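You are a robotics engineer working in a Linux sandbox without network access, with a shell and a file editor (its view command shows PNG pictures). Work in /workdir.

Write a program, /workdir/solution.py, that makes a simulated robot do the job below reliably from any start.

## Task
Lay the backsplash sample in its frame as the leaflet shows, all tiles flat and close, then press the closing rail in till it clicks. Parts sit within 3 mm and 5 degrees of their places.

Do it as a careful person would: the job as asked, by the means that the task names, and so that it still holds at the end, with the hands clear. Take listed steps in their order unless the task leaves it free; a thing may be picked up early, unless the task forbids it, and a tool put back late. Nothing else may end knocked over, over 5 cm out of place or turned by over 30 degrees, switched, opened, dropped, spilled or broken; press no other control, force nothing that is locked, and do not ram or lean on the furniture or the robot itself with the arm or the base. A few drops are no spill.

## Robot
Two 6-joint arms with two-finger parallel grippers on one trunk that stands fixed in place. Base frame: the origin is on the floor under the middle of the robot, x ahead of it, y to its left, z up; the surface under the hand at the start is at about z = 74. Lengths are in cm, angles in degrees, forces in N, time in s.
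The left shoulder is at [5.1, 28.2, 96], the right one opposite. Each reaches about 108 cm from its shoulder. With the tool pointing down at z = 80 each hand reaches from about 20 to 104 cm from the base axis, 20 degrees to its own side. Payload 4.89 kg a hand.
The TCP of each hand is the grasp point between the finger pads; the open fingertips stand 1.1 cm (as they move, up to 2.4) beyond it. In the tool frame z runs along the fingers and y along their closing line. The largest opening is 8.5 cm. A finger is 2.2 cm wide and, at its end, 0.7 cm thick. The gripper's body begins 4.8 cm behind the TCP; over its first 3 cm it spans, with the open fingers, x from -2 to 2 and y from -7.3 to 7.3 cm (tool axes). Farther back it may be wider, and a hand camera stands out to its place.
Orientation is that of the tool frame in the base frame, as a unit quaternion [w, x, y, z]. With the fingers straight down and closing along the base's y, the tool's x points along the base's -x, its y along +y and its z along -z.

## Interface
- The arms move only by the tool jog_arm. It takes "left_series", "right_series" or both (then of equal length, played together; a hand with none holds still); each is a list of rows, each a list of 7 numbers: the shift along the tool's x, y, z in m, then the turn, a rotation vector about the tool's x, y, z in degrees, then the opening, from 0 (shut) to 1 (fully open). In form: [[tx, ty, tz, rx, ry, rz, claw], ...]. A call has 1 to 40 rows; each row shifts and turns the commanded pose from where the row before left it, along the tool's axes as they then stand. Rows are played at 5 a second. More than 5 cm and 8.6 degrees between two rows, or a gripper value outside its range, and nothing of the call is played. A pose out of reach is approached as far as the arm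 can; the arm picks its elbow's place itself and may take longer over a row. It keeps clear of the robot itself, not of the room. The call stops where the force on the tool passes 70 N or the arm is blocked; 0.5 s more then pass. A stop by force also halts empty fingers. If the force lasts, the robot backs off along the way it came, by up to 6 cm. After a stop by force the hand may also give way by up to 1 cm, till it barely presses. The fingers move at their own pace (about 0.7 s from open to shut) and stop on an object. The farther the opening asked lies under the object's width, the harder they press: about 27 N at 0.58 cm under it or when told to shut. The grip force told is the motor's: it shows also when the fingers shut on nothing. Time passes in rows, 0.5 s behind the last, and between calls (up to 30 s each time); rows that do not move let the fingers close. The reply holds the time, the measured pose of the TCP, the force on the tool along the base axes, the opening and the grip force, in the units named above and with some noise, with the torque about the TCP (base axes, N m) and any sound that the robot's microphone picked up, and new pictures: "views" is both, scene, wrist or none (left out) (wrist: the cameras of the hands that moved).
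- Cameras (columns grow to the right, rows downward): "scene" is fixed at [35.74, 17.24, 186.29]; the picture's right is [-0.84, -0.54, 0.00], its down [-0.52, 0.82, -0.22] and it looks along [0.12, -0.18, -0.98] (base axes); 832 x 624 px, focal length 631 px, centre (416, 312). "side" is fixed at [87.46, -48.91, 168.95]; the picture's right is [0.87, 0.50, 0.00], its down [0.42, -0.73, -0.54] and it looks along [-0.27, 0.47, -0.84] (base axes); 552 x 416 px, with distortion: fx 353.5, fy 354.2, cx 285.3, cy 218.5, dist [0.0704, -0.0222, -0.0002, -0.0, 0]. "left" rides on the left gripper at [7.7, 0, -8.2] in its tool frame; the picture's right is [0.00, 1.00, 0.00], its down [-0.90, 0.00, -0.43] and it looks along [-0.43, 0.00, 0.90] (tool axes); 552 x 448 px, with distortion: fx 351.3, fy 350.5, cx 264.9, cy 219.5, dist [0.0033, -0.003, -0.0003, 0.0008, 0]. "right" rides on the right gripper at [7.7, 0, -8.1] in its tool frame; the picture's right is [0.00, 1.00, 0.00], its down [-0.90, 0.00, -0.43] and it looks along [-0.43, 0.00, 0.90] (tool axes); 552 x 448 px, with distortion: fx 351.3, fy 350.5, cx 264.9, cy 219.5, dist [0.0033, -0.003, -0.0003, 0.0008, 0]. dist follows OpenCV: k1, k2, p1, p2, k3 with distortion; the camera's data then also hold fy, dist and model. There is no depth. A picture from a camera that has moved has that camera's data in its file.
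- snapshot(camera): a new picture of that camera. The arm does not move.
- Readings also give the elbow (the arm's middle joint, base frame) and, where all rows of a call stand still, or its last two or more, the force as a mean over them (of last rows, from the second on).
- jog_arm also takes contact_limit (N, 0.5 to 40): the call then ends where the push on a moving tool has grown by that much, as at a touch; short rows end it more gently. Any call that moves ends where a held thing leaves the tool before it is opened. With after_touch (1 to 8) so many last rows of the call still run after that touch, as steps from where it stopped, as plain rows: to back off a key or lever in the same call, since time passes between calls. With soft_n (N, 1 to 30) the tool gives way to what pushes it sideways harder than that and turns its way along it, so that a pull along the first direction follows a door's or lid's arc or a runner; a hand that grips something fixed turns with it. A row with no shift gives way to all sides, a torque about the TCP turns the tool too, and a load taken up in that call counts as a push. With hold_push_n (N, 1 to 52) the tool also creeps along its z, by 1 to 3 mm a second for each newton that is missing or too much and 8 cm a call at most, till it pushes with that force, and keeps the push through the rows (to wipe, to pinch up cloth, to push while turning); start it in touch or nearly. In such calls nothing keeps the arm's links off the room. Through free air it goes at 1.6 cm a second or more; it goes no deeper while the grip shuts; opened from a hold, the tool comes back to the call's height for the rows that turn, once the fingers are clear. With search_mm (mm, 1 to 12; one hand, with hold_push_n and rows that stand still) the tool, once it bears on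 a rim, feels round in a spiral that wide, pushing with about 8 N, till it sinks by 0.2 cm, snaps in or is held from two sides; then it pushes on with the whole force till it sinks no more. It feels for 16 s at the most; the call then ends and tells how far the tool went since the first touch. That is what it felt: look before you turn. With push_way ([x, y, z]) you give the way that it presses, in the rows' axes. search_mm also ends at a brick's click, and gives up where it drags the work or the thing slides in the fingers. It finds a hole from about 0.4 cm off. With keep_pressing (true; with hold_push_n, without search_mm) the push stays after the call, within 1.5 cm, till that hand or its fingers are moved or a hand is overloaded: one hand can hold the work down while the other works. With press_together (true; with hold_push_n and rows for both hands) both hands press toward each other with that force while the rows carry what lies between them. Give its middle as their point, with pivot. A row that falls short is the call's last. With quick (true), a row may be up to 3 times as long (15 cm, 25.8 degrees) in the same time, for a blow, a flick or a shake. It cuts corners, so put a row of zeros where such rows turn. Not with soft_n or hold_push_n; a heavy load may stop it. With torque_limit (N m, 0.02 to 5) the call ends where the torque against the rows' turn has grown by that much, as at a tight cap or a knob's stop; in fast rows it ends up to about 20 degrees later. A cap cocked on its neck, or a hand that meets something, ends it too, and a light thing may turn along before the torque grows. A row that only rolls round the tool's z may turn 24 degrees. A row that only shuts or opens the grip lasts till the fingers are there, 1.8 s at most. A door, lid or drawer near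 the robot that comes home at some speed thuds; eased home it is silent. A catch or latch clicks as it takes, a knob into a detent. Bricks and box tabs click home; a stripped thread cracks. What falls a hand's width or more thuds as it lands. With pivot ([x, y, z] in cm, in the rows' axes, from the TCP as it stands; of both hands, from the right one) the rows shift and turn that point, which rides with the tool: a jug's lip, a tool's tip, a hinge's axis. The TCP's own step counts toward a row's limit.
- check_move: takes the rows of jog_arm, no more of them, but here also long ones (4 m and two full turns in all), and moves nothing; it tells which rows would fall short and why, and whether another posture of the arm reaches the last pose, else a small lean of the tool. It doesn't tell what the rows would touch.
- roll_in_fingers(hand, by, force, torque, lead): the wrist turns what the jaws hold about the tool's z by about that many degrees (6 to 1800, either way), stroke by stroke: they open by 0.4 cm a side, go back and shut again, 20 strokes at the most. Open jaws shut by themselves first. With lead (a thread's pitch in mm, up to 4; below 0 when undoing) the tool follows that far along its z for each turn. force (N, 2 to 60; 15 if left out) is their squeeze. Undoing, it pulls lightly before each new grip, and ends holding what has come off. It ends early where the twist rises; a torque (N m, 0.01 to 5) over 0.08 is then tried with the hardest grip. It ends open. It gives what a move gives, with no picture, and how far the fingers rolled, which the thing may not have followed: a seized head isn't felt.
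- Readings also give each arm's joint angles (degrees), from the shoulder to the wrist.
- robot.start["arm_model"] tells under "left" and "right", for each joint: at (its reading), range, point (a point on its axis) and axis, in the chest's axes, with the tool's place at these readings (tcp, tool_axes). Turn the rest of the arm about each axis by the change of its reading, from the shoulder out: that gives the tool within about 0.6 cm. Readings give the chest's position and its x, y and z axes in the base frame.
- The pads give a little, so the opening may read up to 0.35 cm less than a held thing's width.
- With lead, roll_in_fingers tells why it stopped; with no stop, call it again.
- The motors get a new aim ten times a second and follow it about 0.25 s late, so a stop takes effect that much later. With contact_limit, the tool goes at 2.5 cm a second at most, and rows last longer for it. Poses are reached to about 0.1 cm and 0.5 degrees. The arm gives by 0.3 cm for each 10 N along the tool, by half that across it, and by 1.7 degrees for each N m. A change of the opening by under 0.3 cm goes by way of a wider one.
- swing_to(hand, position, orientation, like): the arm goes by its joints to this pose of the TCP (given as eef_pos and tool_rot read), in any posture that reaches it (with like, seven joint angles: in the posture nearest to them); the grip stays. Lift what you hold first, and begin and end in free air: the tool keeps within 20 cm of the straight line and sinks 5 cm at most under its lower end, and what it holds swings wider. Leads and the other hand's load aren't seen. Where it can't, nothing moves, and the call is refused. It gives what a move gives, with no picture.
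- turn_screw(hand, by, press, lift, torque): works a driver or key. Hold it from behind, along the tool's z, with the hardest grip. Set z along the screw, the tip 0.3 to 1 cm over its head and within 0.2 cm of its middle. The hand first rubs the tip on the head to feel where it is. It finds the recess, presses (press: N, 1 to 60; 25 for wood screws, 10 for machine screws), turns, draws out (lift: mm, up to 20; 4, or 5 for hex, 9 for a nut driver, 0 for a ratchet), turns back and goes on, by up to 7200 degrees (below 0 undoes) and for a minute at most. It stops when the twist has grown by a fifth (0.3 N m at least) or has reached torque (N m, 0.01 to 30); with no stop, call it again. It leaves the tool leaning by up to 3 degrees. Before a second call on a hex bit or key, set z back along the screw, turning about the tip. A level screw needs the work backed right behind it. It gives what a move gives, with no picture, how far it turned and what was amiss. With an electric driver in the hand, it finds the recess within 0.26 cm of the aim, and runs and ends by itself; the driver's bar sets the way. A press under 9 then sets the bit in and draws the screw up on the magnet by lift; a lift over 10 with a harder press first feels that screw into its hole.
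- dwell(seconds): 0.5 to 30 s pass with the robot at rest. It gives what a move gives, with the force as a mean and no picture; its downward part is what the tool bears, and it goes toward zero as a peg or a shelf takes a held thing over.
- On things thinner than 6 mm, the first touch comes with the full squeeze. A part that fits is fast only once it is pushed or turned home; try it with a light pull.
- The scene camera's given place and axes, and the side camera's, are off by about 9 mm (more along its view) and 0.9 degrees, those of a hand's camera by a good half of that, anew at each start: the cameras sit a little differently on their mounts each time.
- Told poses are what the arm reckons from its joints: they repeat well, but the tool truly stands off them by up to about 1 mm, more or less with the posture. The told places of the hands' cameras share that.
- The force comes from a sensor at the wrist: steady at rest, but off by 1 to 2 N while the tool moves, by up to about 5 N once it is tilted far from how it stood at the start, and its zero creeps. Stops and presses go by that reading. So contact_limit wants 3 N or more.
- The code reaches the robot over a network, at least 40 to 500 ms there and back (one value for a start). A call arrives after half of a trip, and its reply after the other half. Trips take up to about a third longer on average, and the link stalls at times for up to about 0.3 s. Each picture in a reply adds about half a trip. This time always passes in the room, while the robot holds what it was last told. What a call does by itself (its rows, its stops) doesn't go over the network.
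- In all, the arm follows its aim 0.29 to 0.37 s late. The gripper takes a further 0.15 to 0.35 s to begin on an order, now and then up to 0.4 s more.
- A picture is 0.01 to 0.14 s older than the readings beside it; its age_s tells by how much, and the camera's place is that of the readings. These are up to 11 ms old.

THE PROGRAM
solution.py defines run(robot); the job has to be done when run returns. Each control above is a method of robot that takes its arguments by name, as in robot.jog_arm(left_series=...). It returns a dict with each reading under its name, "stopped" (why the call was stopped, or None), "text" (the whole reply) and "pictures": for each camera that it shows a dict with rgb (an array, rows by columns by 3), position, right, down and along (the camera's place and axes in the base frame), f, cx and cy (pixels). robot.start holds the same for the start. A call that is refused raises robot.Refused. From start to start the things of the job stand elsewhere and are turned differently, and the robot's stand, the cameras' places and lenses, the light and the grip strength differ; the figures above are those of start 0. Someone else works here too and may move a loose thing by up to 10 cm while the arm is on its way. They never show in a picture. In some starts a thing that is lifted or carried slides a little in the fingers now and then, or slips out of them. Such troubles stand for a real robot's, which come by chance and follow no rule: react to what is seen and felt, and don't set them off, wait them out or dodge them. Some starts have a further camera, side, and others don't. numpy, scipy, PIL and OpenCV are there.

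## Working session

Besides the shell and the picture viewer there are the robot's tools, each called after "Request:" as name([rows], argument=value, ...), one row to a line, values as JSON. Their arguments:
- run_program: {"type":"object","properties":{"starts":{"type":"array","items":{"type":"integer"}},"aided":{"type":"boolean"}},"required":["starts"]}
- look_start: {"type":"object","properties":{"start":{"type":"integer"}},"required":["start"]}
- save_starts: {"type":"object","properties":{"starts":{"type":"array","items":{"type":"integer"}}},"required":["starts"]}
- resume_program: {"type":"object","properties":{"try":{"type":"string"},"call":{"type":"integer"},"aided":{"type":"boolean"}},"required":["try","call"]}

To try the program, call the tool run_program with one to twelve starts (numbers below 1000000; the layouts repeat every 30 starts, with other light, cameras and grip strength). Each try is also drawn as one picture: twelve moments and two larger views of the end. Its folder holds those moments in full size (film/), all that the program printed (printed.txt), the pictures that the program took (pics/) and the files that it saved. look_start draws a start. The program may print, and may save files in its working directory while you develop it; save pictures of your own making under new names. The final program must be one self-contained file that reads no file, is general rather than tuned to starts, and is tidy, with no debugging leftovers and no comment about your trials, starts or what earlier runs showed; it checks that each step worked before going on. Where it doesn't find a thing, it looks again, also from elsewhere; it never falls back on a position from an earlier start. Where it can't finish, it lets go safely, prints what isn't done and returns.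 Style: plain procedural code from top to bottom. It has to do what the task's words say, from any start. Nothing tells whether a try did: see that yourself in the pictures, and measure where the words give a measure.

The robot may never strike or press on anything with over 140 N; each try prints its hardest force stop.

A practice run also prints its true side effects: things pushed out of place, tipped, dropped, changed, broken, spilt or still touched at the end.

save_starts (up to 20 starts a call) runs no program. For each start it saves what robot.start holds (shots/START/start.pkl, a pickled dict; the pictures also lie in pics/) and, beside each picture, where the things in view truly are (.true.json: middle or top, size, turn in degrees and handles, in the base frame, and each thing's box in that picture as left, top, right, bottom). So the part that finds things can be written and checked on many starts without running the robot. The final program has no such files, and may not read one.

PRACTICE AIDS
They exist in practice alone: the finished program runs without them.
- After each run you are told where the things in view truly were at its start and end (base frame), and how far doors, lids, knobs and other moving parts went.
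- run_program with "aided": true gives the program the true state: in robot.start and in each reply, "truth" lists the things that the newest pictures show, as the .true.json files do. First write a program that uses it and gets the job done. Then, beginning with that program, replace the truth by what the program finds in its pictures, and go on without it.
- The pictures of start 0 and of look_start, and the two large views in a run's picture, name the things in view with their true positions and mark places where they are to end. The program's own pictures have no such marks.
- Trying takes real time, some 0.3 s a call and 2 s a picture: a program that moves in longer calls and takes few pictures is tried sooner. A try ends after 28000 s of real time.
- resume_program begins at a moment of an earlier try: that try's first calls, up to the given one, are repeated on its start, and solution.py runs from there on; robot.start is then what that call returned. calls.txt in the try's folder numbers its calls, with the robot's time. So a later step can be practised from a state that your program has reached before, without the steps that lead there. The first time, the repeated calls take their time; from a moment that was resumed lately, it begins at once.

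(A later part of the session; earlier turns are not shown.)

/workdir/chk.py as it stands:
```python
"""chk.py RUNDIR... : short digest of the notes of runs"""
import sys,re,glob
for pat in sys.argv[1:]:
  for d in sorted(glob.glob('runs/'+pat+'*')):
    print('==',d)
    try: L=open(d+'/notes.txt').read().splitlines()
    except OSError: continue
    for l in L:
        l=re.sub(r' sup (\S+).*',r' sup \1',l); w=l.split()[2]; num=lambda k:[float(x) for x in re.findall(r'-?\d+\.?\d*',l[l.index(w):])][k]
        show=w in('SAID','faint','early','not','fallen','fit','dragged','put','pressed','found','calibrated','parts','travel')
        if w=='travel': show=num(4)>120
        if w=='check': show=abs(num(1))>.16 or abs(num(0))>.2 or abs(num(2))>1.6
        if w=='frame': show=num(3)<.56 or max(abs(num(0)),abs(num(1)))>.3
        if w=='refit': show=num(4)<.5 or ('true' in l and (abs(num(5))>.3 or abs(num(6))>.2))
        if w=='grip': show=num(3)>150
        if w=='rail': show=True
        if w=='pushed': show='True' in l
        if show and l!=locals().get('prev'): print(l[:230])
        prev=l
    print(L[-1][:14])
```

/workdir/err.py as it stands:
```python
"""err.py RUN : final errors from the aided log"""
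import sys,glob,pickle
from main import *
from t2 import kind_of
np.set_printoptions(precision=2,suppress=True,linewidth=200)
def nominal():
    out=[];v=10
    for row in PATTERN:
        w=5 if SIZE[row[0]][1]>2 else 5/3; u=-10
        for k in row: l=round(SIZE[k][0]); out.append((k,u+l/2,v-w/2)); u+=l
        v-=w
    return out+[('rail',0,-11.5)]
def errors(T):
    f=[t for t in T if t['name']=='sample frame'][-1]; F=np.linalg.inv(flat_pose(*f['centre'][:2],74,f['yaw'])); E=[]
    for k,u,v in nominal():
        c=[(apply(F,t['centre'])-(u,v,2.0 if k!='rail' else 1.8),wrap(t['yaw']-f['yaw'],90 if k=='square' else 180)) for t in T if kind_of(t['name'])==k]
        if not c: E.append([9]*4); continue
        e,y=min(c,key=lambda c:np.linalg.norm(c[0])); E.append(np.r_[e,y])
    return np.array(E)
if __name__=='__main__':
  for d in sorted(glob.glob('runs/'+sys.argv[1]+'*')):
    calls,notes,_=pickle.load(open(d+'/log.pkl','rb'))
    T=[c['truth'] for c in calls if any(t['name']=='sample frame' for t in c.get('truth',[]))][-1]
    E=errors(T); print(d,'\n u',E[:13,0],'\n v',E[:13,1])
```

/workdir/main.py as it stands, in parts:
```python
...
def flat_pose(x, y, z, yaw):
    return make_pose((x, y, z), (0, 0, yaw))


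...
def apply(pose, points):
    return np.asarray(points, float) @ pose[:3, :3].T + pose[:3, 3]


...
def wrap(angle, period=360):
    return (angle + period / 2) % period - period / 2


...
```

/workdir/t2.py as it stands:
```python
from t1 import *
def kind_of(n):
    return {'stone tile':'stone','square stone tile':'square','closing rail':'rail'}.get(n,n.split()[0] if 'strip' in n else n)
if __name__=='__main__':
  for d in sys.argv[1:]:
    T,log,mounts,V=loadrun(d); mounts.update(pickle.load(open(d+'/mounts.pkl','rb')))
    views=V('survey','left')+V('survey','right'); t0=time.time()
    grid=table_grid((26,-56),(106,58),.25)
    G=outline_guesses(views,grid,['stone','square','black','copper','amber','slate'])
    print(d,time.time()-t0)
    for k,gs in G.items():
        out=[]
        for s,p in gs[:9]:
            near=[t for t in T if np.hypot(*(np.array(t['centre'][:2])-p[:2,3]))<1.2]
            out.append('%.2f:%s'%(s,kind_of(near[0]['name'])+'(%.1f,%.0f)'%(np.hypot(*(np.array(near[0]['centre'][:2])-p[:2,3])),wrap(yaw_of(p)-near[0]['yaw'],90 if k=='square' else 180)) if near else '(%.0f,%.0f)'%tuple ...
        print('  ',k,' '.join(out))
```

Request:
run_program(starts=[420,428,432,433,434,438,439,442,443,445], aided=false)

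```text
start 420: the program ran to its end; ended at 964 s after 409 calls; force stops 0; side effects: none; picture: runs/030_start420/film.png
truly, at the start (base frame, cm): sample frame middle [67.3, -0.2, 75.3], turned 89.0 degrees; stone tile middle [42.3, 12.2, 74.6], turned -173.0 degrees; stone tile middle [43.2, 23.9, 74.6], turned -59.0 degrees; black strip middle [43.7, -24.9, 74.6], turned 141.0 degrees; amber strip middle [43.6, -14.9, 74.6], turned 131.0 degrees; slate strip middle [43.5, -35.6, 74.6], turned 129.0 degrees; black strip middle [65.9, -21.4, 74.6], turned -74.0 degrees; copper strip middle [52.7, -22.0, 74.6], turned 96.0 degrees; pearl strip middle [81.0, -35.5, 74.6], turned 86.0 degrees; square stone tile middle [46.8, 40.2, 74.6], turned -178.0 degrees; stone tile middle [43.9, -2.0, 74.6], turned -67.0 degrees; square stone tile middle [60.0, -39.0, 74.6], turned 168.0 degrees; stone tile middle [74.4, 18.7, 74.6], turned -25.0 degrees; stone tile middle [83.5, 33.4, 74.6], turned -11.0 degrees; closing rail middle [74.1, -26.4, 75.9], turned -99.0 degrees; drilled stile middle [58.6, -47.5, 85.4], turned -90.0 degrees
truly, at the end (base frame, cm): sample frame middle [67.3, -0.2, 75.3], turned 89.0 degrees; stone tile middle [59.8, 4.9, 76.0], turned 89.0 degrees; stone tile middle [74.8, 4.6, 76.0], turned -91.0 degrees; black strip middle [64.7, 3.4, 76.0], turned 89.0 degrees; amber strip middle [63.1, 6.4, 76.0], turned 89.0 degrees; slate strip middle [64.6, -6.7, 76.0], turned -91.0 degrees; black strip middle [63.0, -3.7, 76.0], turned 89.0 degrees; copper strip middle [66.3, -3.7, 76.0], turned 89.0 degrees; pearl strip middle [66.4, 6.4, 76.0], turned -91.0 degrees; square stone tile middle [69.9, 7.1, 76.0],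 turned 89.0 degrees; stone tile middle [59.6, -5.1, 76.0], turned 89.0 degrees; square stone tile middle [69.5, -7.8, 76.0], turned -1.0 degrees; stone tile middle [69.7, -0.3, 76.0], turned 89.0 degrees; stone tile middle [74.6, -5.4, 76.0], turned 89.0 degrees; closing rail middle [78.8, -0.4, 75.8], turned -91.0 degrees; drilled stile middle [58.6, -47.5, 85.4], turned -90.0 degrees
Looking for the black part.
Looking for the black part.
Looking for the black part.
All tiles are laid and the rail has clicked in.

start 428: the program ran to its end; ended at 943 s after 427 calls; force stops 0; side effects: none; picture: runs/030_start428/film.png
truly, at the start (base frame, cm): sample frame middle [67.1, 1.5, 75.3], turned -89.0 degrees; stone tile middle [46.4, 15.7, 74.6], turned -163.0 degrees; stone tile middle [45.9, 25.6, 74.6], turned -8.0 degrees; black strip middle [61.9, -16.8, 74.6], turned 31.0 degrees; amber strip middle [44.7, -24.6, 74.6], turned -73.0 degrees; slate strip middle [47.3, -9.1, 74.6], turned 25.0 degrees; black strip middle [42.4, -38.2, 74.6], turned 21.0 degrees; copper strip middle [41.5, 2.9, 74.6], turned -162.0 degrees; pearl strip middle [68.9, -33.4, 74.6], turned 2.0 degrees; square stone tile middle [80.7, 30.6, 74.6], turned 167.0 degrees; stone tile middle [60.8, 22.9, 74.6], turned -107.0 degrees; square stone tile middle [71.2, -42.5, 74.6], turned 5.0 degrees; stone tile middle [63.3, 37.6, 74.6], turned -70.0 degrees; stone tile middle [73.5, 21.9, 74.6], turned 10.0 degrees; closing rail middle [77.6, -27.8, 75.9], turned -90.0 degrees; drilled stile middle [58.6, -47.5, 85.4], turned -90.0 degrees
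truly, at the end (base frame, cm): sample frame middle [67.1, 1.5, 75.3], turned -89.0 degrees; stone tile middle [64.7, 1.5, 76.0], turned 91.0 degrees; stone tile middle [59.7, 6.4, 76.0], turned -89.0 degrees; black strip middle [71.3, 5.1, 76.0], turned -89.0 degrees; amber strip middle [71.4, -5.0, 76.0], turned 91.0 degrees; slate strip middle [69.6, 8.0, 76.0], turned -89.0 degrees; black strip middle [69.7, -2.1, 76.0], turned 91.0 degrees; copper strip middle [68.0, 5.0, 76.0], turned 91.0 degrees; pearl strip middle [68.1, -5.0, 76.0], turned 91.0 degrees; square stone tile middle [64.7, 9.0, 76.0], turned 91.0 degrees; stone tile middle [74.7, -3.4, 76.0], turned -89.0 degrees; square stone tile middle [64.8, -6.0, 76.0], turned -89.0 degrees; stone tile middle [59.7, -3.6, 76.0], turned 91.0 degrees; stone tile middle [74.6, 6.6, 76.0], turned -89.0 degrees; closing rail middle [55.6, 1.3, 75.8], turned 91.0 degrees; drilled stile middle [58.6, -47.5, 85.4], turned -90.0 degrees
Looking for the black part.
Looking for the rail part.
All tiles are laid and the rail has clicked in.

start 432: the program ran to its end; ended at 1040 s after 454 calls; force stops 0; side effects: none; picture: runs/030_start432/film.png
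truly, at the start (base frame, cm): sample frame middle [67.2, -4.4, 75.3], turned -87.0 degrees; stone tile middle [85.3, 37.0, 74.6], turned -166.0 degrees; stone tile middle [36.6, 20.5, 74.6], turned 128.0 degrees; black strip middle [58.8, -26.2, 74.6], turned -53.0 degrees; amber strip middle [56.1, -38.9, 74.6], turned -154.0 degrees; slate strip middle [44.7, -37.0, 74.6], turned -49.0 degrees; black strip middle [67.9, -31.4, 74.6], turned -105.0 degrees; copper strip middle [43.0, -18.3, 74.6], turned 83.0 degrees; pearl strip middle [48.6, -23.3, 74.6], turned 66.0 degrees; square stone tile middle [55.2, 26.9, 74.6], turned 53.0 degrees; stone tile middle [40.1, -4.2, 74.6], turned 130.0 degrees; square stone tile middle [83.4, -32.7, 74.6], turned -6.0 degrees; stone tile middle [59.9, 15.4, 74.6], turned 108.0 degrees; stone tile middle [70.2, 25.4, 74.6], turned -83.0 degrees; closing rail middle [76.6, -35.3, 75.9], turned -90.0 degrees; drilled stile middle [58.6, -52.5, 85.4], turned -90.0 degrees
truly, at the end (base frame, cm): sample frame middle [67.2, -4.4, 75.3], turned -87.0 degrees; stone tile middle [60.1, -9.7, 76.0], turned -88.0 degrees; stone tile middle [64.8, -4.4, 76.0], turned 93.0 degrees; black strip middle [70.0, -7.8, 76.0], turned 93.0 degrees; amber strip middle [71.8, -10.7, 76.0], turned -87.0 degrees; slate strip middle [69.5, 2.3, 76.0], turned -88.0 degrees; black strip middle [71.3, -0.7, 76.0], turned 93.0 degrees; copper strip middle [68.0, -0.8, 76.0], turned -88.0 degrees; pearl strip middle [68.5, -10.9, 76.0], turned 93.0 degrees; square stone tile middle [64.5, 3.0, 76.0], turned 3.0 degrees; stone tile middle [75.0, -9.0, 76.0], turned -87.0 degrees; square stone tile middle [65.2, -11.9, 76.0], turned 3.0 degrees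; stone tile middle [59.6, 0.3, 76.0], turned 93.0 degrees; stone tile middle [74.6, 1.0, 76.0], turned -87.0 degrees; closing rail middle [55.7, -4.9, 75.8], turned -87.0 degrees; drilled stile middle [58.6, -52.5, 85.4], turned -90.0 degrees
Looking for the stone part.
Looking for the black part.
Looking for the amber part.
Looking for the black part.
Looking for the black part.
All tiles are laid and the rail has clicked in.

start 433: the program ran to its end; ended at 879 s after 375 calls; force stops 0; side effects: none; picture: runs/030_start433/film.png
truly, at the start (base frame, cm): sample frame middle [69.7, -4.0, 75.3], turned -87.0 degrees; stone tile middle [51.5, 22.8, 74.6], turned -148.0 degrees; stone tile middle [49.1, 35.7, 74.6], turned -120.0 degrees; black strip middle [56.1, -30.8, 74.6], turned -140.0 degrees; amber strip middle [67.2, -40.3, 74.6], turned -95.0 degrees; slate strip middle [44.1, -30.6, 74.6], turned 86.0 degrees; black strip middle [75.7, -26.8, 74.6], turned -103.0 degrees; copper strip middle [67.3, -27.4, 74.6], turned -60.0 degrees; pearl strip middle [37.3, -36.6, 74.6], turned 54.0 degrees; square stone tile middle [94.6, 19.4, 74.6], turned 125.0 degrees; stone tile middle [67.7, 18.9, 74.6], turned -59.0 degrees; square stone tile middle [72.5, -42.7, 74.6], turned 88.0 degrees; stone tile middle [46.8, 0.3, 74.6], turned -116.0 degrees; stone tile middle [78.4, 17.0, 74.6], turned -92.0 degrees; closing rail middle [82.8, -37.9, 75.9], turned -87.0 degrees; drilled stile middle [63.6, -52.5, 85.4], turned -90.0 degrees
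truly, at the end (base frame, cm): sample frame middle [69.7, -4.0, 75.3], turned -87.0 degrees; stone tile middle [62.0, 0.8, 76.0], turned 93.0 degrees; stone tile middle [62.5, -9.2, 76.0], turned -87.0 degrees; black strip middle [72.4, -7.4, 76.0], turned -88.0 degrees; amber strip middle [74.2, -10.3, 76.0], turned 92.0 degrees; slate strip middle [72.0, 2.7, 76.0], turned 93.0 degrees; black strip middle [73.8, -0.2, 76.0], turned 93.0 degrees; copper strip middle [70.5, -0.4, 76.0], turned -88.0 degrees; pearl strip middle [70.9, -10.5, 76.0], turned 93.0 degrees; square stone tile middle [66.9, 3.5, 76.0], turned 93.0 degrees; stone tile middle [77.4, -8.7, 76.0], turned 93.0 degrees; square stone tile middle [67.6, -11.5, 76.0], turned -177.0 degrees; stone tile middle [67.3, -4.0, 76.0], turned 93.0 degrees; stone tile middle [77.0, 1.4, 76.0], turned -87.0 degrees; closing rail middle [58.2, -4.5, 75.8], turned -87.0 degrees; drilled stile middle [63.6, -52.5, 85.4], turned -90.0 degrees
All tiles are laid and the rail has clicked in.

start 434: the program ran to its end; ended at 761 s after 357 calls; force stops 0; side effects: none; picture: runs/030_start434/film.png
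truly, at the start (base frame, cm): sample frame middle [66.8, -2.1, 75.3], turned -88.0 degrees; stone tile middle [46.3, -4.9, 74.6], turned -5.0 degrees; stone tile middle [39.5, 9.2, 74.6], turned 35.0 degrees; black strip middle [42.4, -17.8, 74.6], turned -107.0 degrees; amber strip middle [65.6, -39.0, 74.6], turned 179.0 degrees; slate strip middle [56.7, -22.1, 74.6], turned -138.0 degrees; black strip middle [67.6, -29.6, 74.6], turned 136.0 degrees; copper strip middle [35.3, -35.1, 74.6], turned -140.0 degrees; pearl strip middle [54.7, -30.2, 74.6], turned 29.0 degrees; square stone tile middle [80.5, 21.2, 74.6], turned 87.0 degrees; stone tile middle [67.5, 22.1, 74.6], turned -88.0 degrees; square stone tile middle [57.2, -39.7, 74.6], turned 80.0 degrees; stone tile middle [78.4, 35.4, 74.6], turned -23.0 degrees; stone tile middle [47.5, 23.8, 74.6], turned -58.0 degrees; closing rail middle [77.4, -32.5, 75.9], turned -90.0 degrees; rail holder middle [77.4, -32.5, 74.8], turned -90.0 degrees
truly, at the end (base frame, cm): sample frame middle [66.8, -2.1, 75.3], turned -88.0 degrees; stone tile middle [74.5, -6.8, 76.0], turned 92.0 degrees; stone tile middle [64.4, -2.1, 76.0], turned -88.0 degrees; black strip middle [69.5, -5.6, 76.0], turned -88.0 degrees; amber strip middle [71.3, -8.5, 76.0], turned -88.0 degrees; slate strip middle [69.2, 4.5, 76.0], turned 92.0 degrees; black strip middle [71.0, 1.6, 76.0], turned 92.0 degrees; copper strip middle [67.7, 1.5, 76.0], turned 92.0 degrees; pearl strip middle [68.0, -8.6, 76.0], turned 91.0 degrees; square stone tile middle [64.2, 5.4, 76.0], turned 2.0 degrees; stone tile middle [74.2, 3.2, 76.0], turned -88.0 degrees; square stone tile middle [64.7, -9.6, 76.0], turned -178.0 degrees; stone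 tile middle [59.6, -7.3, 76.0], turned 92.0 degrees; stone tile middle [59.3, 2.7, 76.0], turned -88.0 degrees; closing rail middle [55.3, -2.4, 75.8], turned -88.0 degrees; drilled stile middle [58.6, -52.5, 85.4], turned -90.0 degrees
All tiles are laid and the rail has clicked in.

start 438: the program ran to its end; ended at 896 s after 413 calls; force stops 0; side effects: none; picture: runs/030_start438/film.png
truly, at the start (base frame, cm): sample frame middle [64.7, 0.7, 75.3], turned -93.0 degrees; stone tile middle [56.9, 24.5, 74.6], turned -83.0 degrees; stone tile middle [33.4, 16.1, 74.6], turned 25.0 degrees; black strip middle [45.8, 13.6, 74.6], turned 101.0 degrees; amber strip middle [40.0, -19.8, 74.6], turned 84.0 degrees; slate strip middle [54.3, -34.2, 74.6], turned -157.0 degrees; black strip middle [42.6, -36.5, 74.6], turned 164.0 degrees; copper strip middle [52.1, -18.9, 74.6], turned 173.0 degrees; pearl strip middle [40.9, -4.3, 74.6], turned -5.0 degrees; square stone tile middle [45.4, 32.4, 74.6], turned -110.0 degrees; stone tile middle [79.2, 34.2, 74.6], turned 104.0 degrees; square stone tile middle [57.2, -26.2, 74.6], turned -166.0 degrees; stone tile middle [68.3, 38.6, 74.6], turned -150.0 degrees; stone tile middle [67.9, 22.9, 74.6], turned -98.0 degrees; closing rail middle [68.2, -30.3, 75.9], turned -70.0 degrees; rail holder middle [68.2, -30.3, 74.8], turned -70.0 degrees
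truly, at the end (base frame, cm): sample frame middle [64.8, 0.7, 75.3], turned -93.0 degrees; stone tile middle [72.1, -4.7, 76.0], turned 87.0 degrees; stone tile middle [62.4, 0.9, 76.0], turned -93.0 degrees; black strip middle [67.2, -3.0, 76.0], turned -93.0 degrees; amber strip middle [68.7, -6.1, 76.0], turned 87.0 degrees; slate strip middle [67.7, 7.1, 76.0], turned 87.0 degrees; black strip middle [69.2, 4.0, 76.0], turned 87.0 degrees; copper strip middle [65.9, 4.2, 76.0], turned 87.0 degrees; pearl strip middle [65.4, -5.9, 76.0], turned 88.0 degrees; square stone tile middle [62.8, 8.3, 76.0], turned 177.0 degrees; stone tile middle [57.1, -3.9, 76.0], turned -93.0 degrees; square stone tile middle [62.0, -6.6, 76.0], turned -93.0 degrees; stone tile middle [57.7, 6.1, 76.0], turned 87.0 degrees; stone tile middle [72.6, 5.4, 76.0], turned -93.0 degrees; closing rail middle [53.3, 1.2, 75.8], turned -93.0 degrees; drilled stile middle [58.6, -47.5, 85.4], turned -90.0 degrees
Looking for the stone part.
Looking for the black part.
All tiles are laid and the rail has clicked in.

start 439: the program ran to its end; ended at 904 s after 406 calls; force stops 0; side effects: none; picture: runs/030_start439/film.png
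truly, at the start (base frame, cm): sample frame middle [63.6, -4.2, 75.3], turned -90.0 degrees; stone tile middle [37.4, 6.2, 74.6], turned 84.0 degrees; stone tile middle [51.8, 16.2, 74.6], turned 87.0 degrees; black strip middle [39.0, -18.7, 74.6], turned 51.0 degrees; amber strip middle [36.9, -38.9, 74.6], turned 52.0 degrees; slate strip middle [47.6, -32.1, 74.6], turned 57.0 degrees; black strip middle [67.6, -25.1, 74.6], turned 87.0 degrees; copper strip middle [55.6, -37.6, 74.6], turned -98.0 degrees; pearl strip middle [53.4, -20.7, 74.6], turned 147.0 degrees; square stone tile middle [55.8, 33.1, 74.6], turned -42.0 degrees; stone tile middle [59.8, 19.4, 74.6], turned -106.0 degrees; square stone tile middle [69.8, -37.6, 74.6], turned -167.0 degrees; stone tile middle [68.7, 34.0, 74.6], turned -27.0 degrees; stone tile middle [75.3, 18.6, 74.6], turned 90.0 degrees; closing rail middle [80.3, -36.3, 75.9], turned -91.0 degrees; drilled stile middle [58.6, -52.5, 85.4], turned -90.0 degrees
truly, at the end (base frame, cm): sample frame middle [63.5, -4.3, 75.3], turned -90.0 degrees; stone tile middle [56.1, 0.8, 76.0], turned 90.0 degrees; stone tile middle [61.2, -4.2, 76.0], turned 90.0 degrees; black strip middle [66.1, -7.8, 76.0], turned 90.0 degrees; amber strip middle [67.7, -10.8, 76.0], turned 90.0 degrees; slate strip middle [66.1, 2.3, 76.0], turned -90.0 degrees; black strip middle [67.8, -0.7, 76.0], turned 90.0 degrees; copper strip middle [64.5, -0.7, 76.0], turned -90.0 degrees; pearl strip middle [64.5, -10.8, 76.0], turned -90.0 degrees; square stone tile middle [61.1, 3.3, 76.0], turned -90.0 degrees; stone tile middle [71.1, -9.2, 76.0], turned -90.0 degrees; square stone tile middle [61.2, -11.8, 76.0], turned -90.0 degrees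; stone tile middle [56.2, -9.3, 76.0], turned 90.0 degrees; stone tile middle [71.1, 0.8, 76.0], turned 90.0 degrees; closing rail middle [52.0, -4.3, 75.8], turned -90.0 degrees; drilled stile middle [58.6, -52.5, 85.4], turned -90.0 degrees
Looking for the black part.
Looking for the black part.
Looking for the black part.
All tiles are laid and the rail has clicked in.

start 442: the program ran to its end; ended at 946 s after 396 calls; force stops 0; side effects: none; picture: runs/030_start442/film.png
truly, at the start (base frame, cm): sample frame middle [64.6, -4.8, 75.3], turned -90.0 degrees; stone tile middle [62.9, 21.7, 74.6], turned -87.0 degrees; stone tile middle [47.6, 25.9, 74.6], turned 57.0 degrees; black strip middle [63.7, -25.8, 74.6], turned 85.0 degrees; amber strip middle [44.8, -13.0, 74.6], turned -119.0 degrees; slate strip middle [66.3, -43.8, 74.6], turned -51.0 degrees; black strip middle [87.9, -35.4, 74.6], turned 138.0 degrees; copper strip middle [51.0, -21.6, 74.6], turned 2.0 degrees; pearl strip middle [52.3, -29.5, 74.6], turned 23.0 degrees; square stone tile middle [73.8, 23.2, 74.6], turned -138.0 degrees; stone tile middle [82.0, 33.0, 74.6], turned -26.0 degrees; square stone tile middle [70.3, -22.7, 74.6], turned -116.0 degrees; stone tile middle [65.3, 40.6, 74.6], turned -69.0 degrees; stone tile middle [44.7, 6.2, 74.6], turned -114.0 degrees; closing rail middle [77.6, -31.7, 75.9], turned -90.0 degrees; drilled stile middle [58.6, -52.5, 85.4], turned -90.0 degrees
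truly, at the end (base frame, cm): sample frame middle [64.6, -4.8, 75.3], turned -90.0 degrees; stone tile middle [72.2, 0.2, 76.0], turned -90.0 degrees; stone tile middle [62.2, -4.7, 76.0], turned -90.0 degrees; black strip middle [68.9, -1.3, 76.0], turned -90.0 degrees; amber strip middle [68.9, -11.3, 76.0], turned -90.0 degrees; slate strip middle [67.2, 1.7, 76.0], turned -90.0 degrees; black strip middle [67.2, -8.4, 76.0], turned -90.0 degrees; copper strip middle [65.6, -1.3, 76.0], turned -90.0 degrees; pearl strip middle [65.6, -11.3, 76.0], turned 90.0 degrees; square stone tile middle [62.2, 2.8, 76.0], turned 180.0 degrees; stone tile middle [57.2, -9.7, 76.0], turned 90.0 degrees; square stone tile middle [62.3, -12.2, 76.0], turned 0.0 degrees; stone tile middle [57.2, 0.3, 76.0], turned -90.0 degrees; stone tile middle [72.2, -9.8, 76.0], turned 90.0 degrees; closing rail middle [53.1, -4.8, 75.8], turned -90.0 degrees; drilled stile middle [58.6, -52.5, 85.4], turned -90.0 degrees
Looking for the stone part.
Looking for the black part.
All tiles are laid and the rail has clicked in.

start 443: the program ran to its end; ended at 1029 s after 410 calls; force stops 0; side effects: none; picture: runs/030_start443/film.png
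truly, at the start (base frame, cm): sample frame middle [61.3, -4.0, 75.3], turned -90.0 degrees; stone tile middle [40.0, -5.2, 74.6], turned -136.0 degrees; stone tile middle [58.0, 19.0, 74.6], turned -7.0 degrees; black strip middle [50.7, -21.5, 74.6], turned -11.0 degrees; amber strip middle [49.3, -38.8, 74.6], turned 45.0 degrees; slate strip middle [35.1, -39.5, 74.6], turned 139.0 degrees; black strip middle [64.8, -38.8, 74.6], turned -80.0 degrees; copper strip middle [40.1, -29.7, 74.6], turned 169.0 degrees; pearl strip middle [57.9, -31.8, 74.6], turned 130.0 degrees; square stone tile middle [53.4, 35.7, 74.6], turned -166.0 degrees; stone tile middle [36.2, 19.7, 74.6], turned -174.0 degrees; square stone tile middle [35.8, -47.8, 74.6], turned -65.0 degrees; stone tile middle [66.8, 35.0, 74.6], turned -72.0 degrees; stone tile middle [70.2, 16.8, 74.6], turned 80.0 degrees; closing rail middle [72.1, -33.7, 75.9], turned -93.0 degrees; rail holder middle [72.1, -33.7, 74.8], turned -93.0 degrees
truly, at the end (base frame, cm): sample frame middle [61.3, -4.0, 75.3], turned -90.0 degrees; stone tile middle [68.9, -8.8, 76.0], turned -90.0 degrees; stone tile middle [58.9, -3.9, 76.0], turned 90.0 degrees; black strip middle [65.5, -0.4, 76.0], turned -90.0 degrees; amber strip middle [65.6, -10.5, 76.0], turned 90.0 degrees; slate strip middle [63.9, 2.6, 76.0], turned 90.0 degrees; black strip middle [63.9, -7.5, 76.0], turned 90.0 degrees; copper strip middle [62.2, -0.4, 76.0], turned 90.0 degrees; pearl strip middle [62.3, -10.5, 76.0], turned -90.0 degrees; square stone tile middle [58.9, 3.6, 76.0], turned 90.0 degrees; stone tile middle [53.9, 1.1, 76.0], turned 90.0 degrees; square stone tile middle [58.9, -11.3, 76.0], turned 90.0 degrees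; stone tile middle [53.9, -8.9, 76.0], turned 90.0 degrees; stone tile middle [68.8, 1.1, 76.0], turned 90.0 degrees; closing rail middle [49.8, -4.0, 75.8], turned -90.0 degrees; drilled stile middle [53.6, -52.5, 85.4], turned -90.0 degrees
Looking for the black part.
All tiles are laid and the rail has clicked in.

start 445: the program ran to its end; ended at 881 s after 391 calls; force stops 0; side effects: none; picture: runs/030_start445/film.png
truly, at the start (base frame, cm): sample frame middle [69.6, -4.8, 75.3], turned -90.0 degrees; stone tile middle [45.3, 18.7, 74.6], turned 96.0 degrees; stone tile middle [48.3, 4.0, 74.6], turned -105.0 degrees; black strip middle [46.7, -11.4, 74.6], turned -27.0 degrees; amber strip middle [46.9, -36.7, 74.6], turned -131.0 degrees; slate strip middle [47.1, -22.6, 74.6], turned 126.0 degrees; black strip middle [75.7, -26.7, 74.6], turned 86.0 degrees; copper strip middle [66.3, -28.6, 74.6], turned 169.0 degrees; pearl strip middle [89.9, -33.9, 74.6], turned -33.0 degrees; square stone tile middle [70.8, 27.8, 74.6], turned -37.0 degrees; stone tile middle [67.5, 15.7, 74.6], turned 67.0 degrees; square stone tile middle [72.1, -42.5, 74.6], turned -131.0 degrees; stone tile middle [81.9, 28.7, 74.6], turned -68.0 degrees; stone tile middle [81.0, 16.0, 74.6], turned 105.0 degrees; closing rail middle [82.4, -35.6, 75.9], turned -89.0 degrees; drilled stile middle [63.6, -52.5, 85.4], turned -90.0 degrees
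truly, at the end (base frame, cm): sample frame middle [69.6, -4.8, 75.3], turned -90.0 degrees; stone tile middle [62.2, 0.2, 76.0], turned 90.0 degrees; stone tile middle [67.3, -4.7, 76.0], turned -90.0 degrees; black strip middle [72.2, -8.4, 76.0], turned 90.0 degrees; amber strip middle [73.9, -11.4, 76.0], turned -90.0 degrees; slate strip middle [72.2, 1.7, 76.0], turned 90.0 degrees; black strip middle [73.9, -1.3, 76.0], turned -90.0 degrees; copper strip middle [70.6, -1.3, 76.0], turned 90.0 degrees; pearl strip middle [70.6, -11.4, 76.0], turned 90.0 degrees; square stone tile middle [67.2, 2.7, 76.0], turned -90.0 degrees; stone tile middle [77.2, -9.8, 76.0], turned 90.0 degrees; square stone tile middle [67.2, -12.2, 76.0], turned 90.0 degrees; stone tile middle [62.2, -9.7, 76.0], turned 90.0 degrees; stone tile middle [77.2, 0.2, 76.0], turned 90.0 degrees; closing rail middle [58.1, -4.8, 75.8], turned -90.0 degrees; drilled stile middle [63.6, -52.5, 85.4], turned -90.0 degrees
All tiles are laid and the rail has clicked in.
```

```bash
cd /workdir && cat > fin.py <<'E'
"""fin.py < lines 'start: fx fy fyaw | x y yaw ...' in the order of the reply's end listing"""
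import sys
from err import *
K='stone stone black amber slate black copper pearl square stone square stone stone rail'.split()
for l in sys.stdin:
    if not l.strip(): continue
    s,r=l.split(':'); a=np.array(r.replace('|',' ').replace(',',' ').split(),float).reshape(-1,3)
    F=np.linalg.inv(flat_pose(*a[0,:2],0,a[0,2])); E=[]; used=set()
    for k,u,v in nominal():
        c=[(apply(F,(*p[:2],0))[:2]-(u,v),wrap(p[2]-a[0,2],90 if k=='square' else 180),i) for i,(kk,p) in enumerate(zip(K,a[1:])) if kk==k]
        e,y,i=min(c,key=lambda c:np.linalg.norm(c[0])); used.add(i); E.append((*e,np.linalg.norm(e),y))
    E=np.array(E); print(s,len(used),'max off %.2f'%E[:,2].max(),'max yaw %.0f'%abs(E[:,3]).max(),'mean uv',E[:13,:2].mean(0),'v by row',[round(E[i,1].mean(),2) for i in ([0,1],[2,3],[4,5],[6,7],[8,9,10],[11,12])])
E
python3 fin.py <<'E'
420: 67.3 -0.2 89|59.8 4.9 89,74.8 4.6 -91,64.7 3.4 89,63.1 6.4 89,64.6 -6.7 -91,63.0 -3.7 89,66.3 -3.7 89,66.4 6.4 -91,69.9 7.1 89,59.6 -5.1 89,69.5 -7.8 -1,69.7 -0.3 89,74.6 -5.4 89,78.8 -0.4 -91
428: 67.1 1.5 -89|64.7 1.5 91,59.7 6.4 -89,71.3 5.1 -89,71.4 -5.0 91,69.6 8.0 -89,69.7 -2.1 91,68.0 5.0 91,68.1 -5.0 91,64.7 9.0 91,74.7 -3.4 -89,64.8 -6.0 -89,59.7 -3.6 91,74.6 6.6 -89,55.6 1.3 91
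432: 67.2 -4.4 -87|60.1 -9.7 -88,64.8 -4.4 93,70.0 -7.8 93,71.8 -10.7 -87,69.5 2.3 -88,71.3 -0.7 93,68.0 -0.8 -88,68.5 -10.9 93,64.5 3.0 3,75.0 -9.0 -87,65.2 -11.9 3,59.6 0.3 93,74.6 1.0 -87,55.7 -4.9 -87
433: 69.7 -4.0 -87|62.0 0.8 93,62.5 -9.2 -87,72.4 -7.4 -88,74.2 -10.3 92,72.0 2.7 93,73.8 -0.2 93,70.5 -0.4 -88,70.9 -10.5 93,66.9 3.5 93,77.4 -8.7 93,67.6 -11.5 -177,67.3 -4.0 93,77.0 1.4 -87,58.2 -4.5 -87
434: 66.8 -2.1 -88|74.5 -6.8 92,64.4 -2.1 -88,69.5 -5.6 -88,71.3 -8.5 -88,69.2 4.5 92,71.0 1.6 92,67.7 1.5 92,68.0 -8.6 91,64.2 5.4 2,74.2 3.2 -88,64.7 -9.6 -178,59.6 -7.3 92,59.3 2.7 -88,55.3 -2.4 -88
438: 64.8 0.7 -93|72.1 -4.7 87,62.4 0.9 -93,67.2 -3.0 -93,68.7 -6.1 87,67.7 7.1 87,69.2 4.0 87,65.9 4.2 87,65.4 -5.9 88,62.8 8.3 177,57.1 -3.9 -93,62.0 -6.6 -93,57.7 6.1 87,72.6 5.4 -93,53.3 1.2 -93
439: 63.5 -4.3 -90|56.1 0.8 90,61.2 -4.2 90,66.1 -7.8 90,67.7 -10.8 90,66.1 2.3 -90,67.8 -0.7 90,64.5 -0.7 -90,64.5 -10.8 -90,61.1 3.3 -90,71.1 -9.2 -90,61.2 -11.8 -90,56.2 -9.3 90,71.1 0.8 90,52.0 -4.3 -90
442: 64.6 -4.8 -90|72.2 0.2 -90,62.2 -4.7 -90,68.9 -1.3 -90,68.9 -11.3 -90,67.2 1.7 -90,67.2 -8.4 -90,65.6 -1.3 -90,65.6 -11.3 90,62.2 2.8 180,57.2 -9.7 90,62.3 -12.2 0,57.2 0.3 -90,72.2 -9.8 90,53.1 -4.8 -90
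443: 61.3 -4.0 -90|68.9 -8.8 -90,58.9 -3.9 90,65.5 -0.4 -90,65.6 -10.5 90,63.9 2.6 90,63.9 -7.5 90,62.2 -0.4 90,62.3 -10.5 -90,58.9 3.6 90,53.9 1.1 90,58.9 -11.3 90,53.9 -8.9 90,68.8 1.1 90,49.8 -4.0 -90
445: 69.6 -4.8 -90|62.2 0.2 90,67.3 -4.7 -90,72.2 -8.4 90,73.9 -11.4 -90,72.2 1.7 90,73.9 -1.3 -90,70.6 -1.3 90,70.6 -11.4 90,67.2 2.7 -90,77.2 -9.8 90,67.2 -12.2 90,62.2 -9.7 90,77.2 0.2 90,58.1 -4.8 -90
E
python3 chk.py 030 | grep -v " rail at\| found \| pressed\|calibrated\|snap" | cut -c1-150
```

```text
420 14 max off 0.20 max yaw 0 mean uv [-0.04  0.11] v by row [np.float64(0.1), np.float64(0.11), np.float64(0.12), np.float64(0.14), np.float64(0.1), np.float64(0.1)]
428 14 max off 0.23 max yaw 0 mean uv [0.01 0.09] v by row [np.float64(0.05), np.float64(0.06), np.float64(0.07), np.float64(0.09), np.float64(0.13), np.float64(0.1)]
432 14 max off 0.19 max yaw 1 mean uv [-0.03  0.13] v by row [np.float64(0.11), np.float64(0.11), np.float64(0.13), np.float64(0.14), np.float64(0.13), np.float64(0.14)]
433 14 max off 0.21 max yaw 1 mean uv [-0.06  0.06] v by row [np.float64(0.01), np.float64(0.06), np.float64(0.08), np.float64(0.09), np.float64(0.07), np.float64(0.05)]
434 14 max off 0.20 max yaw 1 mean uv [-0.03  0.12] v by row [np.float64(0.06), np.float64(0.13), np.float64(0.1), np.float64(0.17), np.float64(0.13), np.float64(0.15)]
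438 14 max off 0.13 max yaw 1 mean uv [-0.01  0.08] v by row [np.float64(0.06), np.float64(0.07), np.float64(0.08), np.float64(0.1), np.float64(0.09), np.float64(0.09)]
439 14 max off 0.22 max yaw 0 mean uv [-0.06  0.13] v by row [np.float64(0.1), np.float64(0.08), np.float64(0.1), np.float64(0.17), np.float64(0.17), np.float64(0.15)]
442 14 max off 0.22 max yaw 0 mean uv [-0.03  0.12] v by row [np.float64(0.1), np.float64(0.13), np.float64(0.1), np.float64(0.17), np.float64(0.13), np.float64(0.1)]
443 14 max off 0.22 max yaw 0 mean uv [-0.09  0.09] v by row [np.float64(0.05), np.float64(0.08), np.float64(0.1), np.float64(0.12), np.float64(0.1), np.float64(0.1)]
445 14 max off 0.22 max yaw 0 mean uv [0.   0.12] v by row [np.float64(0.1), np.float64(0.13), np.float64(0.1), np.float64(0.17), np.float64(0.13), np.float64(0.1)]
== runs/030_start420
#49 t100 parts 14 [] rail(74,-26)0.74 black(44,-25)0.79 stone(44,-2)0.85 stone(42,12)0.87 stone(84,34)0.88 stone(74,18)0.95 square(47,40)0.96 amber(44
#170 t407 fallen black [ 43.8  -24.89  74.  ]
#170 t407 fit fallen [ 40.8 -17.5  74. ]1.2 0.83 [ 40.8 -17.5  74. ]1.2 0.83 [ 40.8 -17.5  74. ]1.2 0.83
#184 t442 fallen black [ 40.54 -17.59  74.  ]
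#184 t442 fit fallen [ 40.6 -17.6  74. ]1.2 0.70 [ 40.6 -17.6  74. ]1.2 0.70 [ 40.6 -17.6  74. ]1.2 0.70
#198 t472 parts 9 [] rail(74,-26)0.72 stone(84,34)0.82 square(47,40)0.90 stone(74,18)0.93 black(40,-18)0.99 square(60,-39)1.01 pearl(81,-36)1.04 coppe
#205 t501 SAID stopped in row 1 (right hand): the held thing left the tool; the commanded pose is now the measured one
#211 t516 fallen black [ 40.69 -17.59  79.01]
#211 t516 fit fallen [ 38.6 -19.9  74. ]1.63 0.75 [ 38.6 -19.9  74. ]1.63 0.75 [ 38.6 -19.9  74. ]1.63 0.75
#385 t901 grip rail [ 74.25 -26.5   75.6 ] 194.17 right [0. 0.] 4.8 0.66
#406 t957 pres
== runs/030_start428
#49 t96 parts 14 [] rail(78,-28)0.77 black(42,-38)0.79 copper(42,3)0.92 stone(46,16)0.93 square(71,-42)0.97 stone(61,23)0.97 square(81,30)0.99 stone(6
#79 t183 frame [-0.01  0.01 -0.08] 0.5 sup 0.61
#125 t276 frame [0.03 0.05 0.12] 0.53 sup 0.59
#169 t364 fallen black [ 42.25 -38.25  74.  ]
#169 t364 fit fallen [ 42.6 -38.1  74. ]1.2 0.86 [ 42.6 -38.1  74. ]1.2 0.86 [ 42.6 -38.1  74. ]1.2 0.86
#183 t393 parts 9 [] black(42,-38)0.71 rail(78,-28)0.77 square(71,-42)0.93 stone(46,16)0.95 stone(63,38)0.96 square(81,30)0.97 copper(42,3)0.97 pearl(
#236 t514 frame [-0.11 -0.03  0.06] 0.55 sup 0.60
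#293 t629 grip square [ 71.25 -42.5   74.  ] 174.97 right [-1.37 12.  ] 6.98 120.23
#388 t842 fallen rail [55.63  1.42 75.38]
#388 t842 fit fallen [55.6  1.4 75.9]2.8 0.84 [55.6  1.4 75.8]2.8 0.83 [55.6  1.4 75.8]2.8 0.83
#400 t875 put down rail [44.   2.  74.9] 0.02 (24, 2.8, 1.6) False
#424 t938 pres
== runs/030_start432
#49 t105 parts 14 [] rail(76,-35)0.78 stone(60,15)0.89 square(55,27)0.91 square(84,-33)0.95 stone(85,37)0.96 stone(70,25)0.97 stone(40,-4)0.99 copper(
#56 t147 SAID stopped in row 1 (left hand): the held thing left the tool; the commanded pose is now the measured one
#62 t161 fallen stone [59.78 15.47 79.08]
#62 t161 fit fallen [59.6 15.6 74. ]4.98 0.81 [59.6 15.6 74. ]4.98 0.81 [59.6 15.6 74. ]4.98 0.81
#72 t188 early [ 0.44 -0.    0.57  0.08  0.03 -0.02] 
#76 t202 put down stone [44. 34. 74.] 0.59 (9.98, 4.98, 1.2) False
#110 t271 frame [-0.01 -0.04 -0.04] 0.41 sup 0.55
#110 t271 frame [-0.01 -0.04 -0.03] 0.4 sup 0.54
#114 t285 put down stone [38. -2. 74.] 0.02 (9.98, 4.98, 1.2) False
#151 t365 fallen black [ 59.   -26.25  74.  ]
#151 t365 fit fallen [ 58.9 -26.4  74. ]1.2 0.69 [ 58.8 -26.4  74. ]1.2 0.69 [ 58.8 -26.4  74. ]1.2 0.69
#187 t448 fallen amber [ 56.08 -38.88  74.  ]
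#187 t448 fit fallen [ 54.3 -29.7  74. ]1.63 0.96 [ 54.3 -29.7  74. ]1.63 0.96 [ 54.3 -29.7  74. ]1.63 0.96
#234 t550 dragged black [2.37 1.84 0.  ] [0.7, 1.3, 0.9] None
#242 t571 fallen black [ 46.9  -16.84  74.  ]
#242 t571 fit fallen [ 58.9 -26.2  74. ]1.63 0.73 [ 58.9 -26.2  74. ]1.63 0.72 [ 58.9 -26.2  74. ]1.63 0.72
#248 t589 SAID stopped in row 6 (right hand): the held thing left the tool; the commanded pose is now the measured one
#255 t605 fallen black [ 58.85 -26.25  78.8 ]
#255 t605 fit fallen [ 58.9 -26.2  74. ]1.2 0.77 [ 58.9 -26.2  74. ]1.2 0.76 [ 58.9 -26.2  74. ]1.2 0.76
#451 t1034 pre
== runs/030_start433
#49 t108 parts 14 [] rail(83,-38)0.78 square(95,19)0.87 stone(47,0)0.88 black(56,-31)0.89 square(72,-43)0.95 stone(68,19)0.96 stone(78,17)0.97 stone(4
#80 t204 early [-0.53  0.01  1.4   0.01  4.36  0.02] 
#84 t219 put down stone [68. 20. 74.] 0.39 (9.98, 4.98, 1.2) False
#372 t872 pres
== runs/030_start434
#49 t101 parts 14 [] rail(78,-32)0.78 black(43,-18)0.81 stone(78,36)0.88 stone(46,-5)0.90 copper(35,-35)0.92 stone(40,9)0.94 square(81,21)0.95 stone(6
#79 t192 frame [-0.01 -0.07  0.17] 0.5 sup 0.61
#354 t755 pres
== runs/030_start438
#49 t97 parts 14 [] black(53,-61)0.52 black(43,-37)0.57 rail(68,-30)0.78 square(46,32)0.84 square(57,-26)0.89 stone(79,34)0.93 stone(34,16)0.95 slate(
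#63 t162 fallen stone [67.92 22.87 74.  ]
#63 t162 fit fallen [75.6 19.4 74. ]4.98 0.95 [75.6 19.4 74. ]4.98 0.95 [75.6 19.4 74. ]4.98 0.95
#173 t387 grip black [ 53.   -61.25  74.  ] 428.14 right [-0.44 12.  ] 3.63 395.97
#182 t412 fallen black [ 53.   -61.25  74.  ]
#182 t412 fit fallen [ 52.8 -61.5  74. ]1.2 0.24 [ 52.8 -61.7  74. ]1.63 0.21 [ 52.5 -60.5  74. ]1.63 0.07
#196 t440 parts 9 [] rail(68,-30)0.80 square(46,32)0.85 square(57,-26)0.85 stone(68,39)0.91 black(46,14)0.91 pearl(41,-4)0.92 stone(79,34)0.92 stone(3
#227 t522 frame [-0.01  0.01 -0.12] 0.33 sup 0.75
#227 t522 frame [-0.01  0.01 -0.12] 0.32 sup 0.76
#231 t534 put down copper [ 42. -20.  74.] 0.04 (12.98, 1.63, 1.2) False
#410 t890 pres
== runs/030_start439
#49 t99 parts 14 [] rail(80,-36)0.67 black(39,-19)0.77 stone(76,18)0.92 stone(37,6)0.93 amber(37,-39)0.93 stone(60,19)0.96 stone(52,16)0.97 copper(56,
#100 t234 SAID stopped in row 14 (right hand): the held thing left the tool; the commanded pose is now the measured one
#107 t250 fallen black [ 66.78 -12.83  78.95]
#107 t250 fit fallen [ 67.8 -19.6  74. ]1.2 0.80 [ 67.8 -19.6  74. ]1.2 0.80 [ 67.8 -19.6  74. ]1.2 0.80
#117 t281 put down black [ 64. -26.  74.] -0.06 (12.98, 1.2, 1.63) True
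#127 t301 fallen black [ 64. -26.  74.]
#127 t301 fit fallen [ 64. -26.  74.]1.2 0.84 [ 64. -26.  74.]1.2 0.83 [ 64. -26.  74.]1.2 0.83
#141 t336 fallen black [ 63.96 -26.05  74.  ]
#141 t336 fit fallen [ 64. -26.  74.]1.2 0.81 [ 64. -26.  74.]1.2 0.81 [ 64. -26.  74.]1.2 0.81
#403 t898 pres
== runs/030_start442
#49 t108 parts 14 [] black(88,-35)0.72 rail(78,-32)0.72 black(64,-26)0.85 stone(45,6)0.90 stone(63,22)0.90 square(74,23)0.95 stone(48,26)0.96 stone(82
#84 t214 fallen stone [44.6   6.22 74.  ]
#84 t214 fit fallen [37.8 12.2 74. ]4.98 0.91 [37.8 12.2 74. ]4.98 0.91 [37.8 12.2 74. ]4.98 0.91
#181 t441 fallen black [ 88.   -35.25  74.  ]
#181 t441 fit fallen [ 88.  -35.6  74. ]1.2 0.75 [ 88.  -35.6  74. ]1.2 0.75 [ 88.  -35.6  74. ]1.2 0.75
#195 t472 parts 9 [] black(88,-35)0.57 rail(78,-32)0.70 stone(48,26)0.92 square(74,23)0.97 stone(82,33)0.99 stone(65,40)1.02 pearl(52,-30)1.03 square(
#197 t493 refit black [ 0.19 -0.03  0.    4.5 ] 0.43  sup 0.43
#393 t940 pres
== runs/030_start443
#49 t112 parts 12 ['stone', 'stone'] stone(70,17)0.69 rail(72,-34)0.79 stone(40,-5)0.93 copper(40,-30)0.93 square(36,-48)0.94 slate(35,-40)0.97 stone(
#62 t167 parts 12 ['stone', 'stone'] stone(70,17)0.61 rail(72,-34)0.79 slate(35,-40)0.85 square(36,-48)0.88 stone(40,-5)0.89 stone(67,35)0.95 copper(4
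#84 t233 parts 12 ['stone', 'stone'] stone(70,17)0.62 rail(72,-34)0.76 stone(40,-5)0.93 square(36,-48)0.94 stone(67,35)0.95 square(54,36)0.97 copper(4
#84 t233 faint stone (36.3,19.6)0.61 (58.1,19.0)0.57 (60.2,16.2)0.29 (70.8,-58.9)0.26
#84 t233 faint stone (58.1,19.0)0.57 (60.2,16.2)0.29 (70.8,-58.9)0.26 (45.2,-26.3)0.15
#145 t402 fallen black [ 50.86 -21.47  74.  ]
#145 t402 fit fallen [ 42.3 -21.2  74. ]1.63 0.90 [ 42.3 -21.2  74. ]1.63 0.89 [ 42.4 -21.2  74. ]1.63 0.83
#174 t471 frame [0.06 0.01 0.13] 0.44 sup 0.57
#328 t835 frame [ 0.12 -0.13  0.03] 0.52 sup 0.56
#350 t887 frame [-0.02 -0.01 -0.19] 0.46 sup 0.58
#350 t887 frame [-0.04 -0.02 -0.22] 0.52 sup 0.63
#407 t1023 pre
== runs/030_start445
#49 t102 parts 14 [] rail(82,-36)0.80 stone(48,4)0.85 stone(81,16)0.96 square(72,-42)0.97 stone(82,29)0.98 stone(68,16)0.98 pearl(90,-34)0.99 stone(45
#164 t376 frame [-0.02  0.04  0.  ] 0.47 sup 0.66
#186 t419 frame [ 0.03 -0.04  0.07] 0.4 sup 0.69
#190 t432 put down copper [ 66. -28.  74.] 0.03 (12.98, 1.63, 1.2) False
#224 t501 frame [ 0.06  0.01 -0.01] 0.36 sup 0.63
#224 t501 frame [-0.05 -0.05  0.75] 0.4 sup 0.65
#228 t515 put down pearl [ 70. -28.  74.] 0.0 (6.98, 1.63, 1.2) False
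#264 t589 frame [ 0.05 -0.16 -0.84] 0.42 sup 0.48
#388 t875 pres
```

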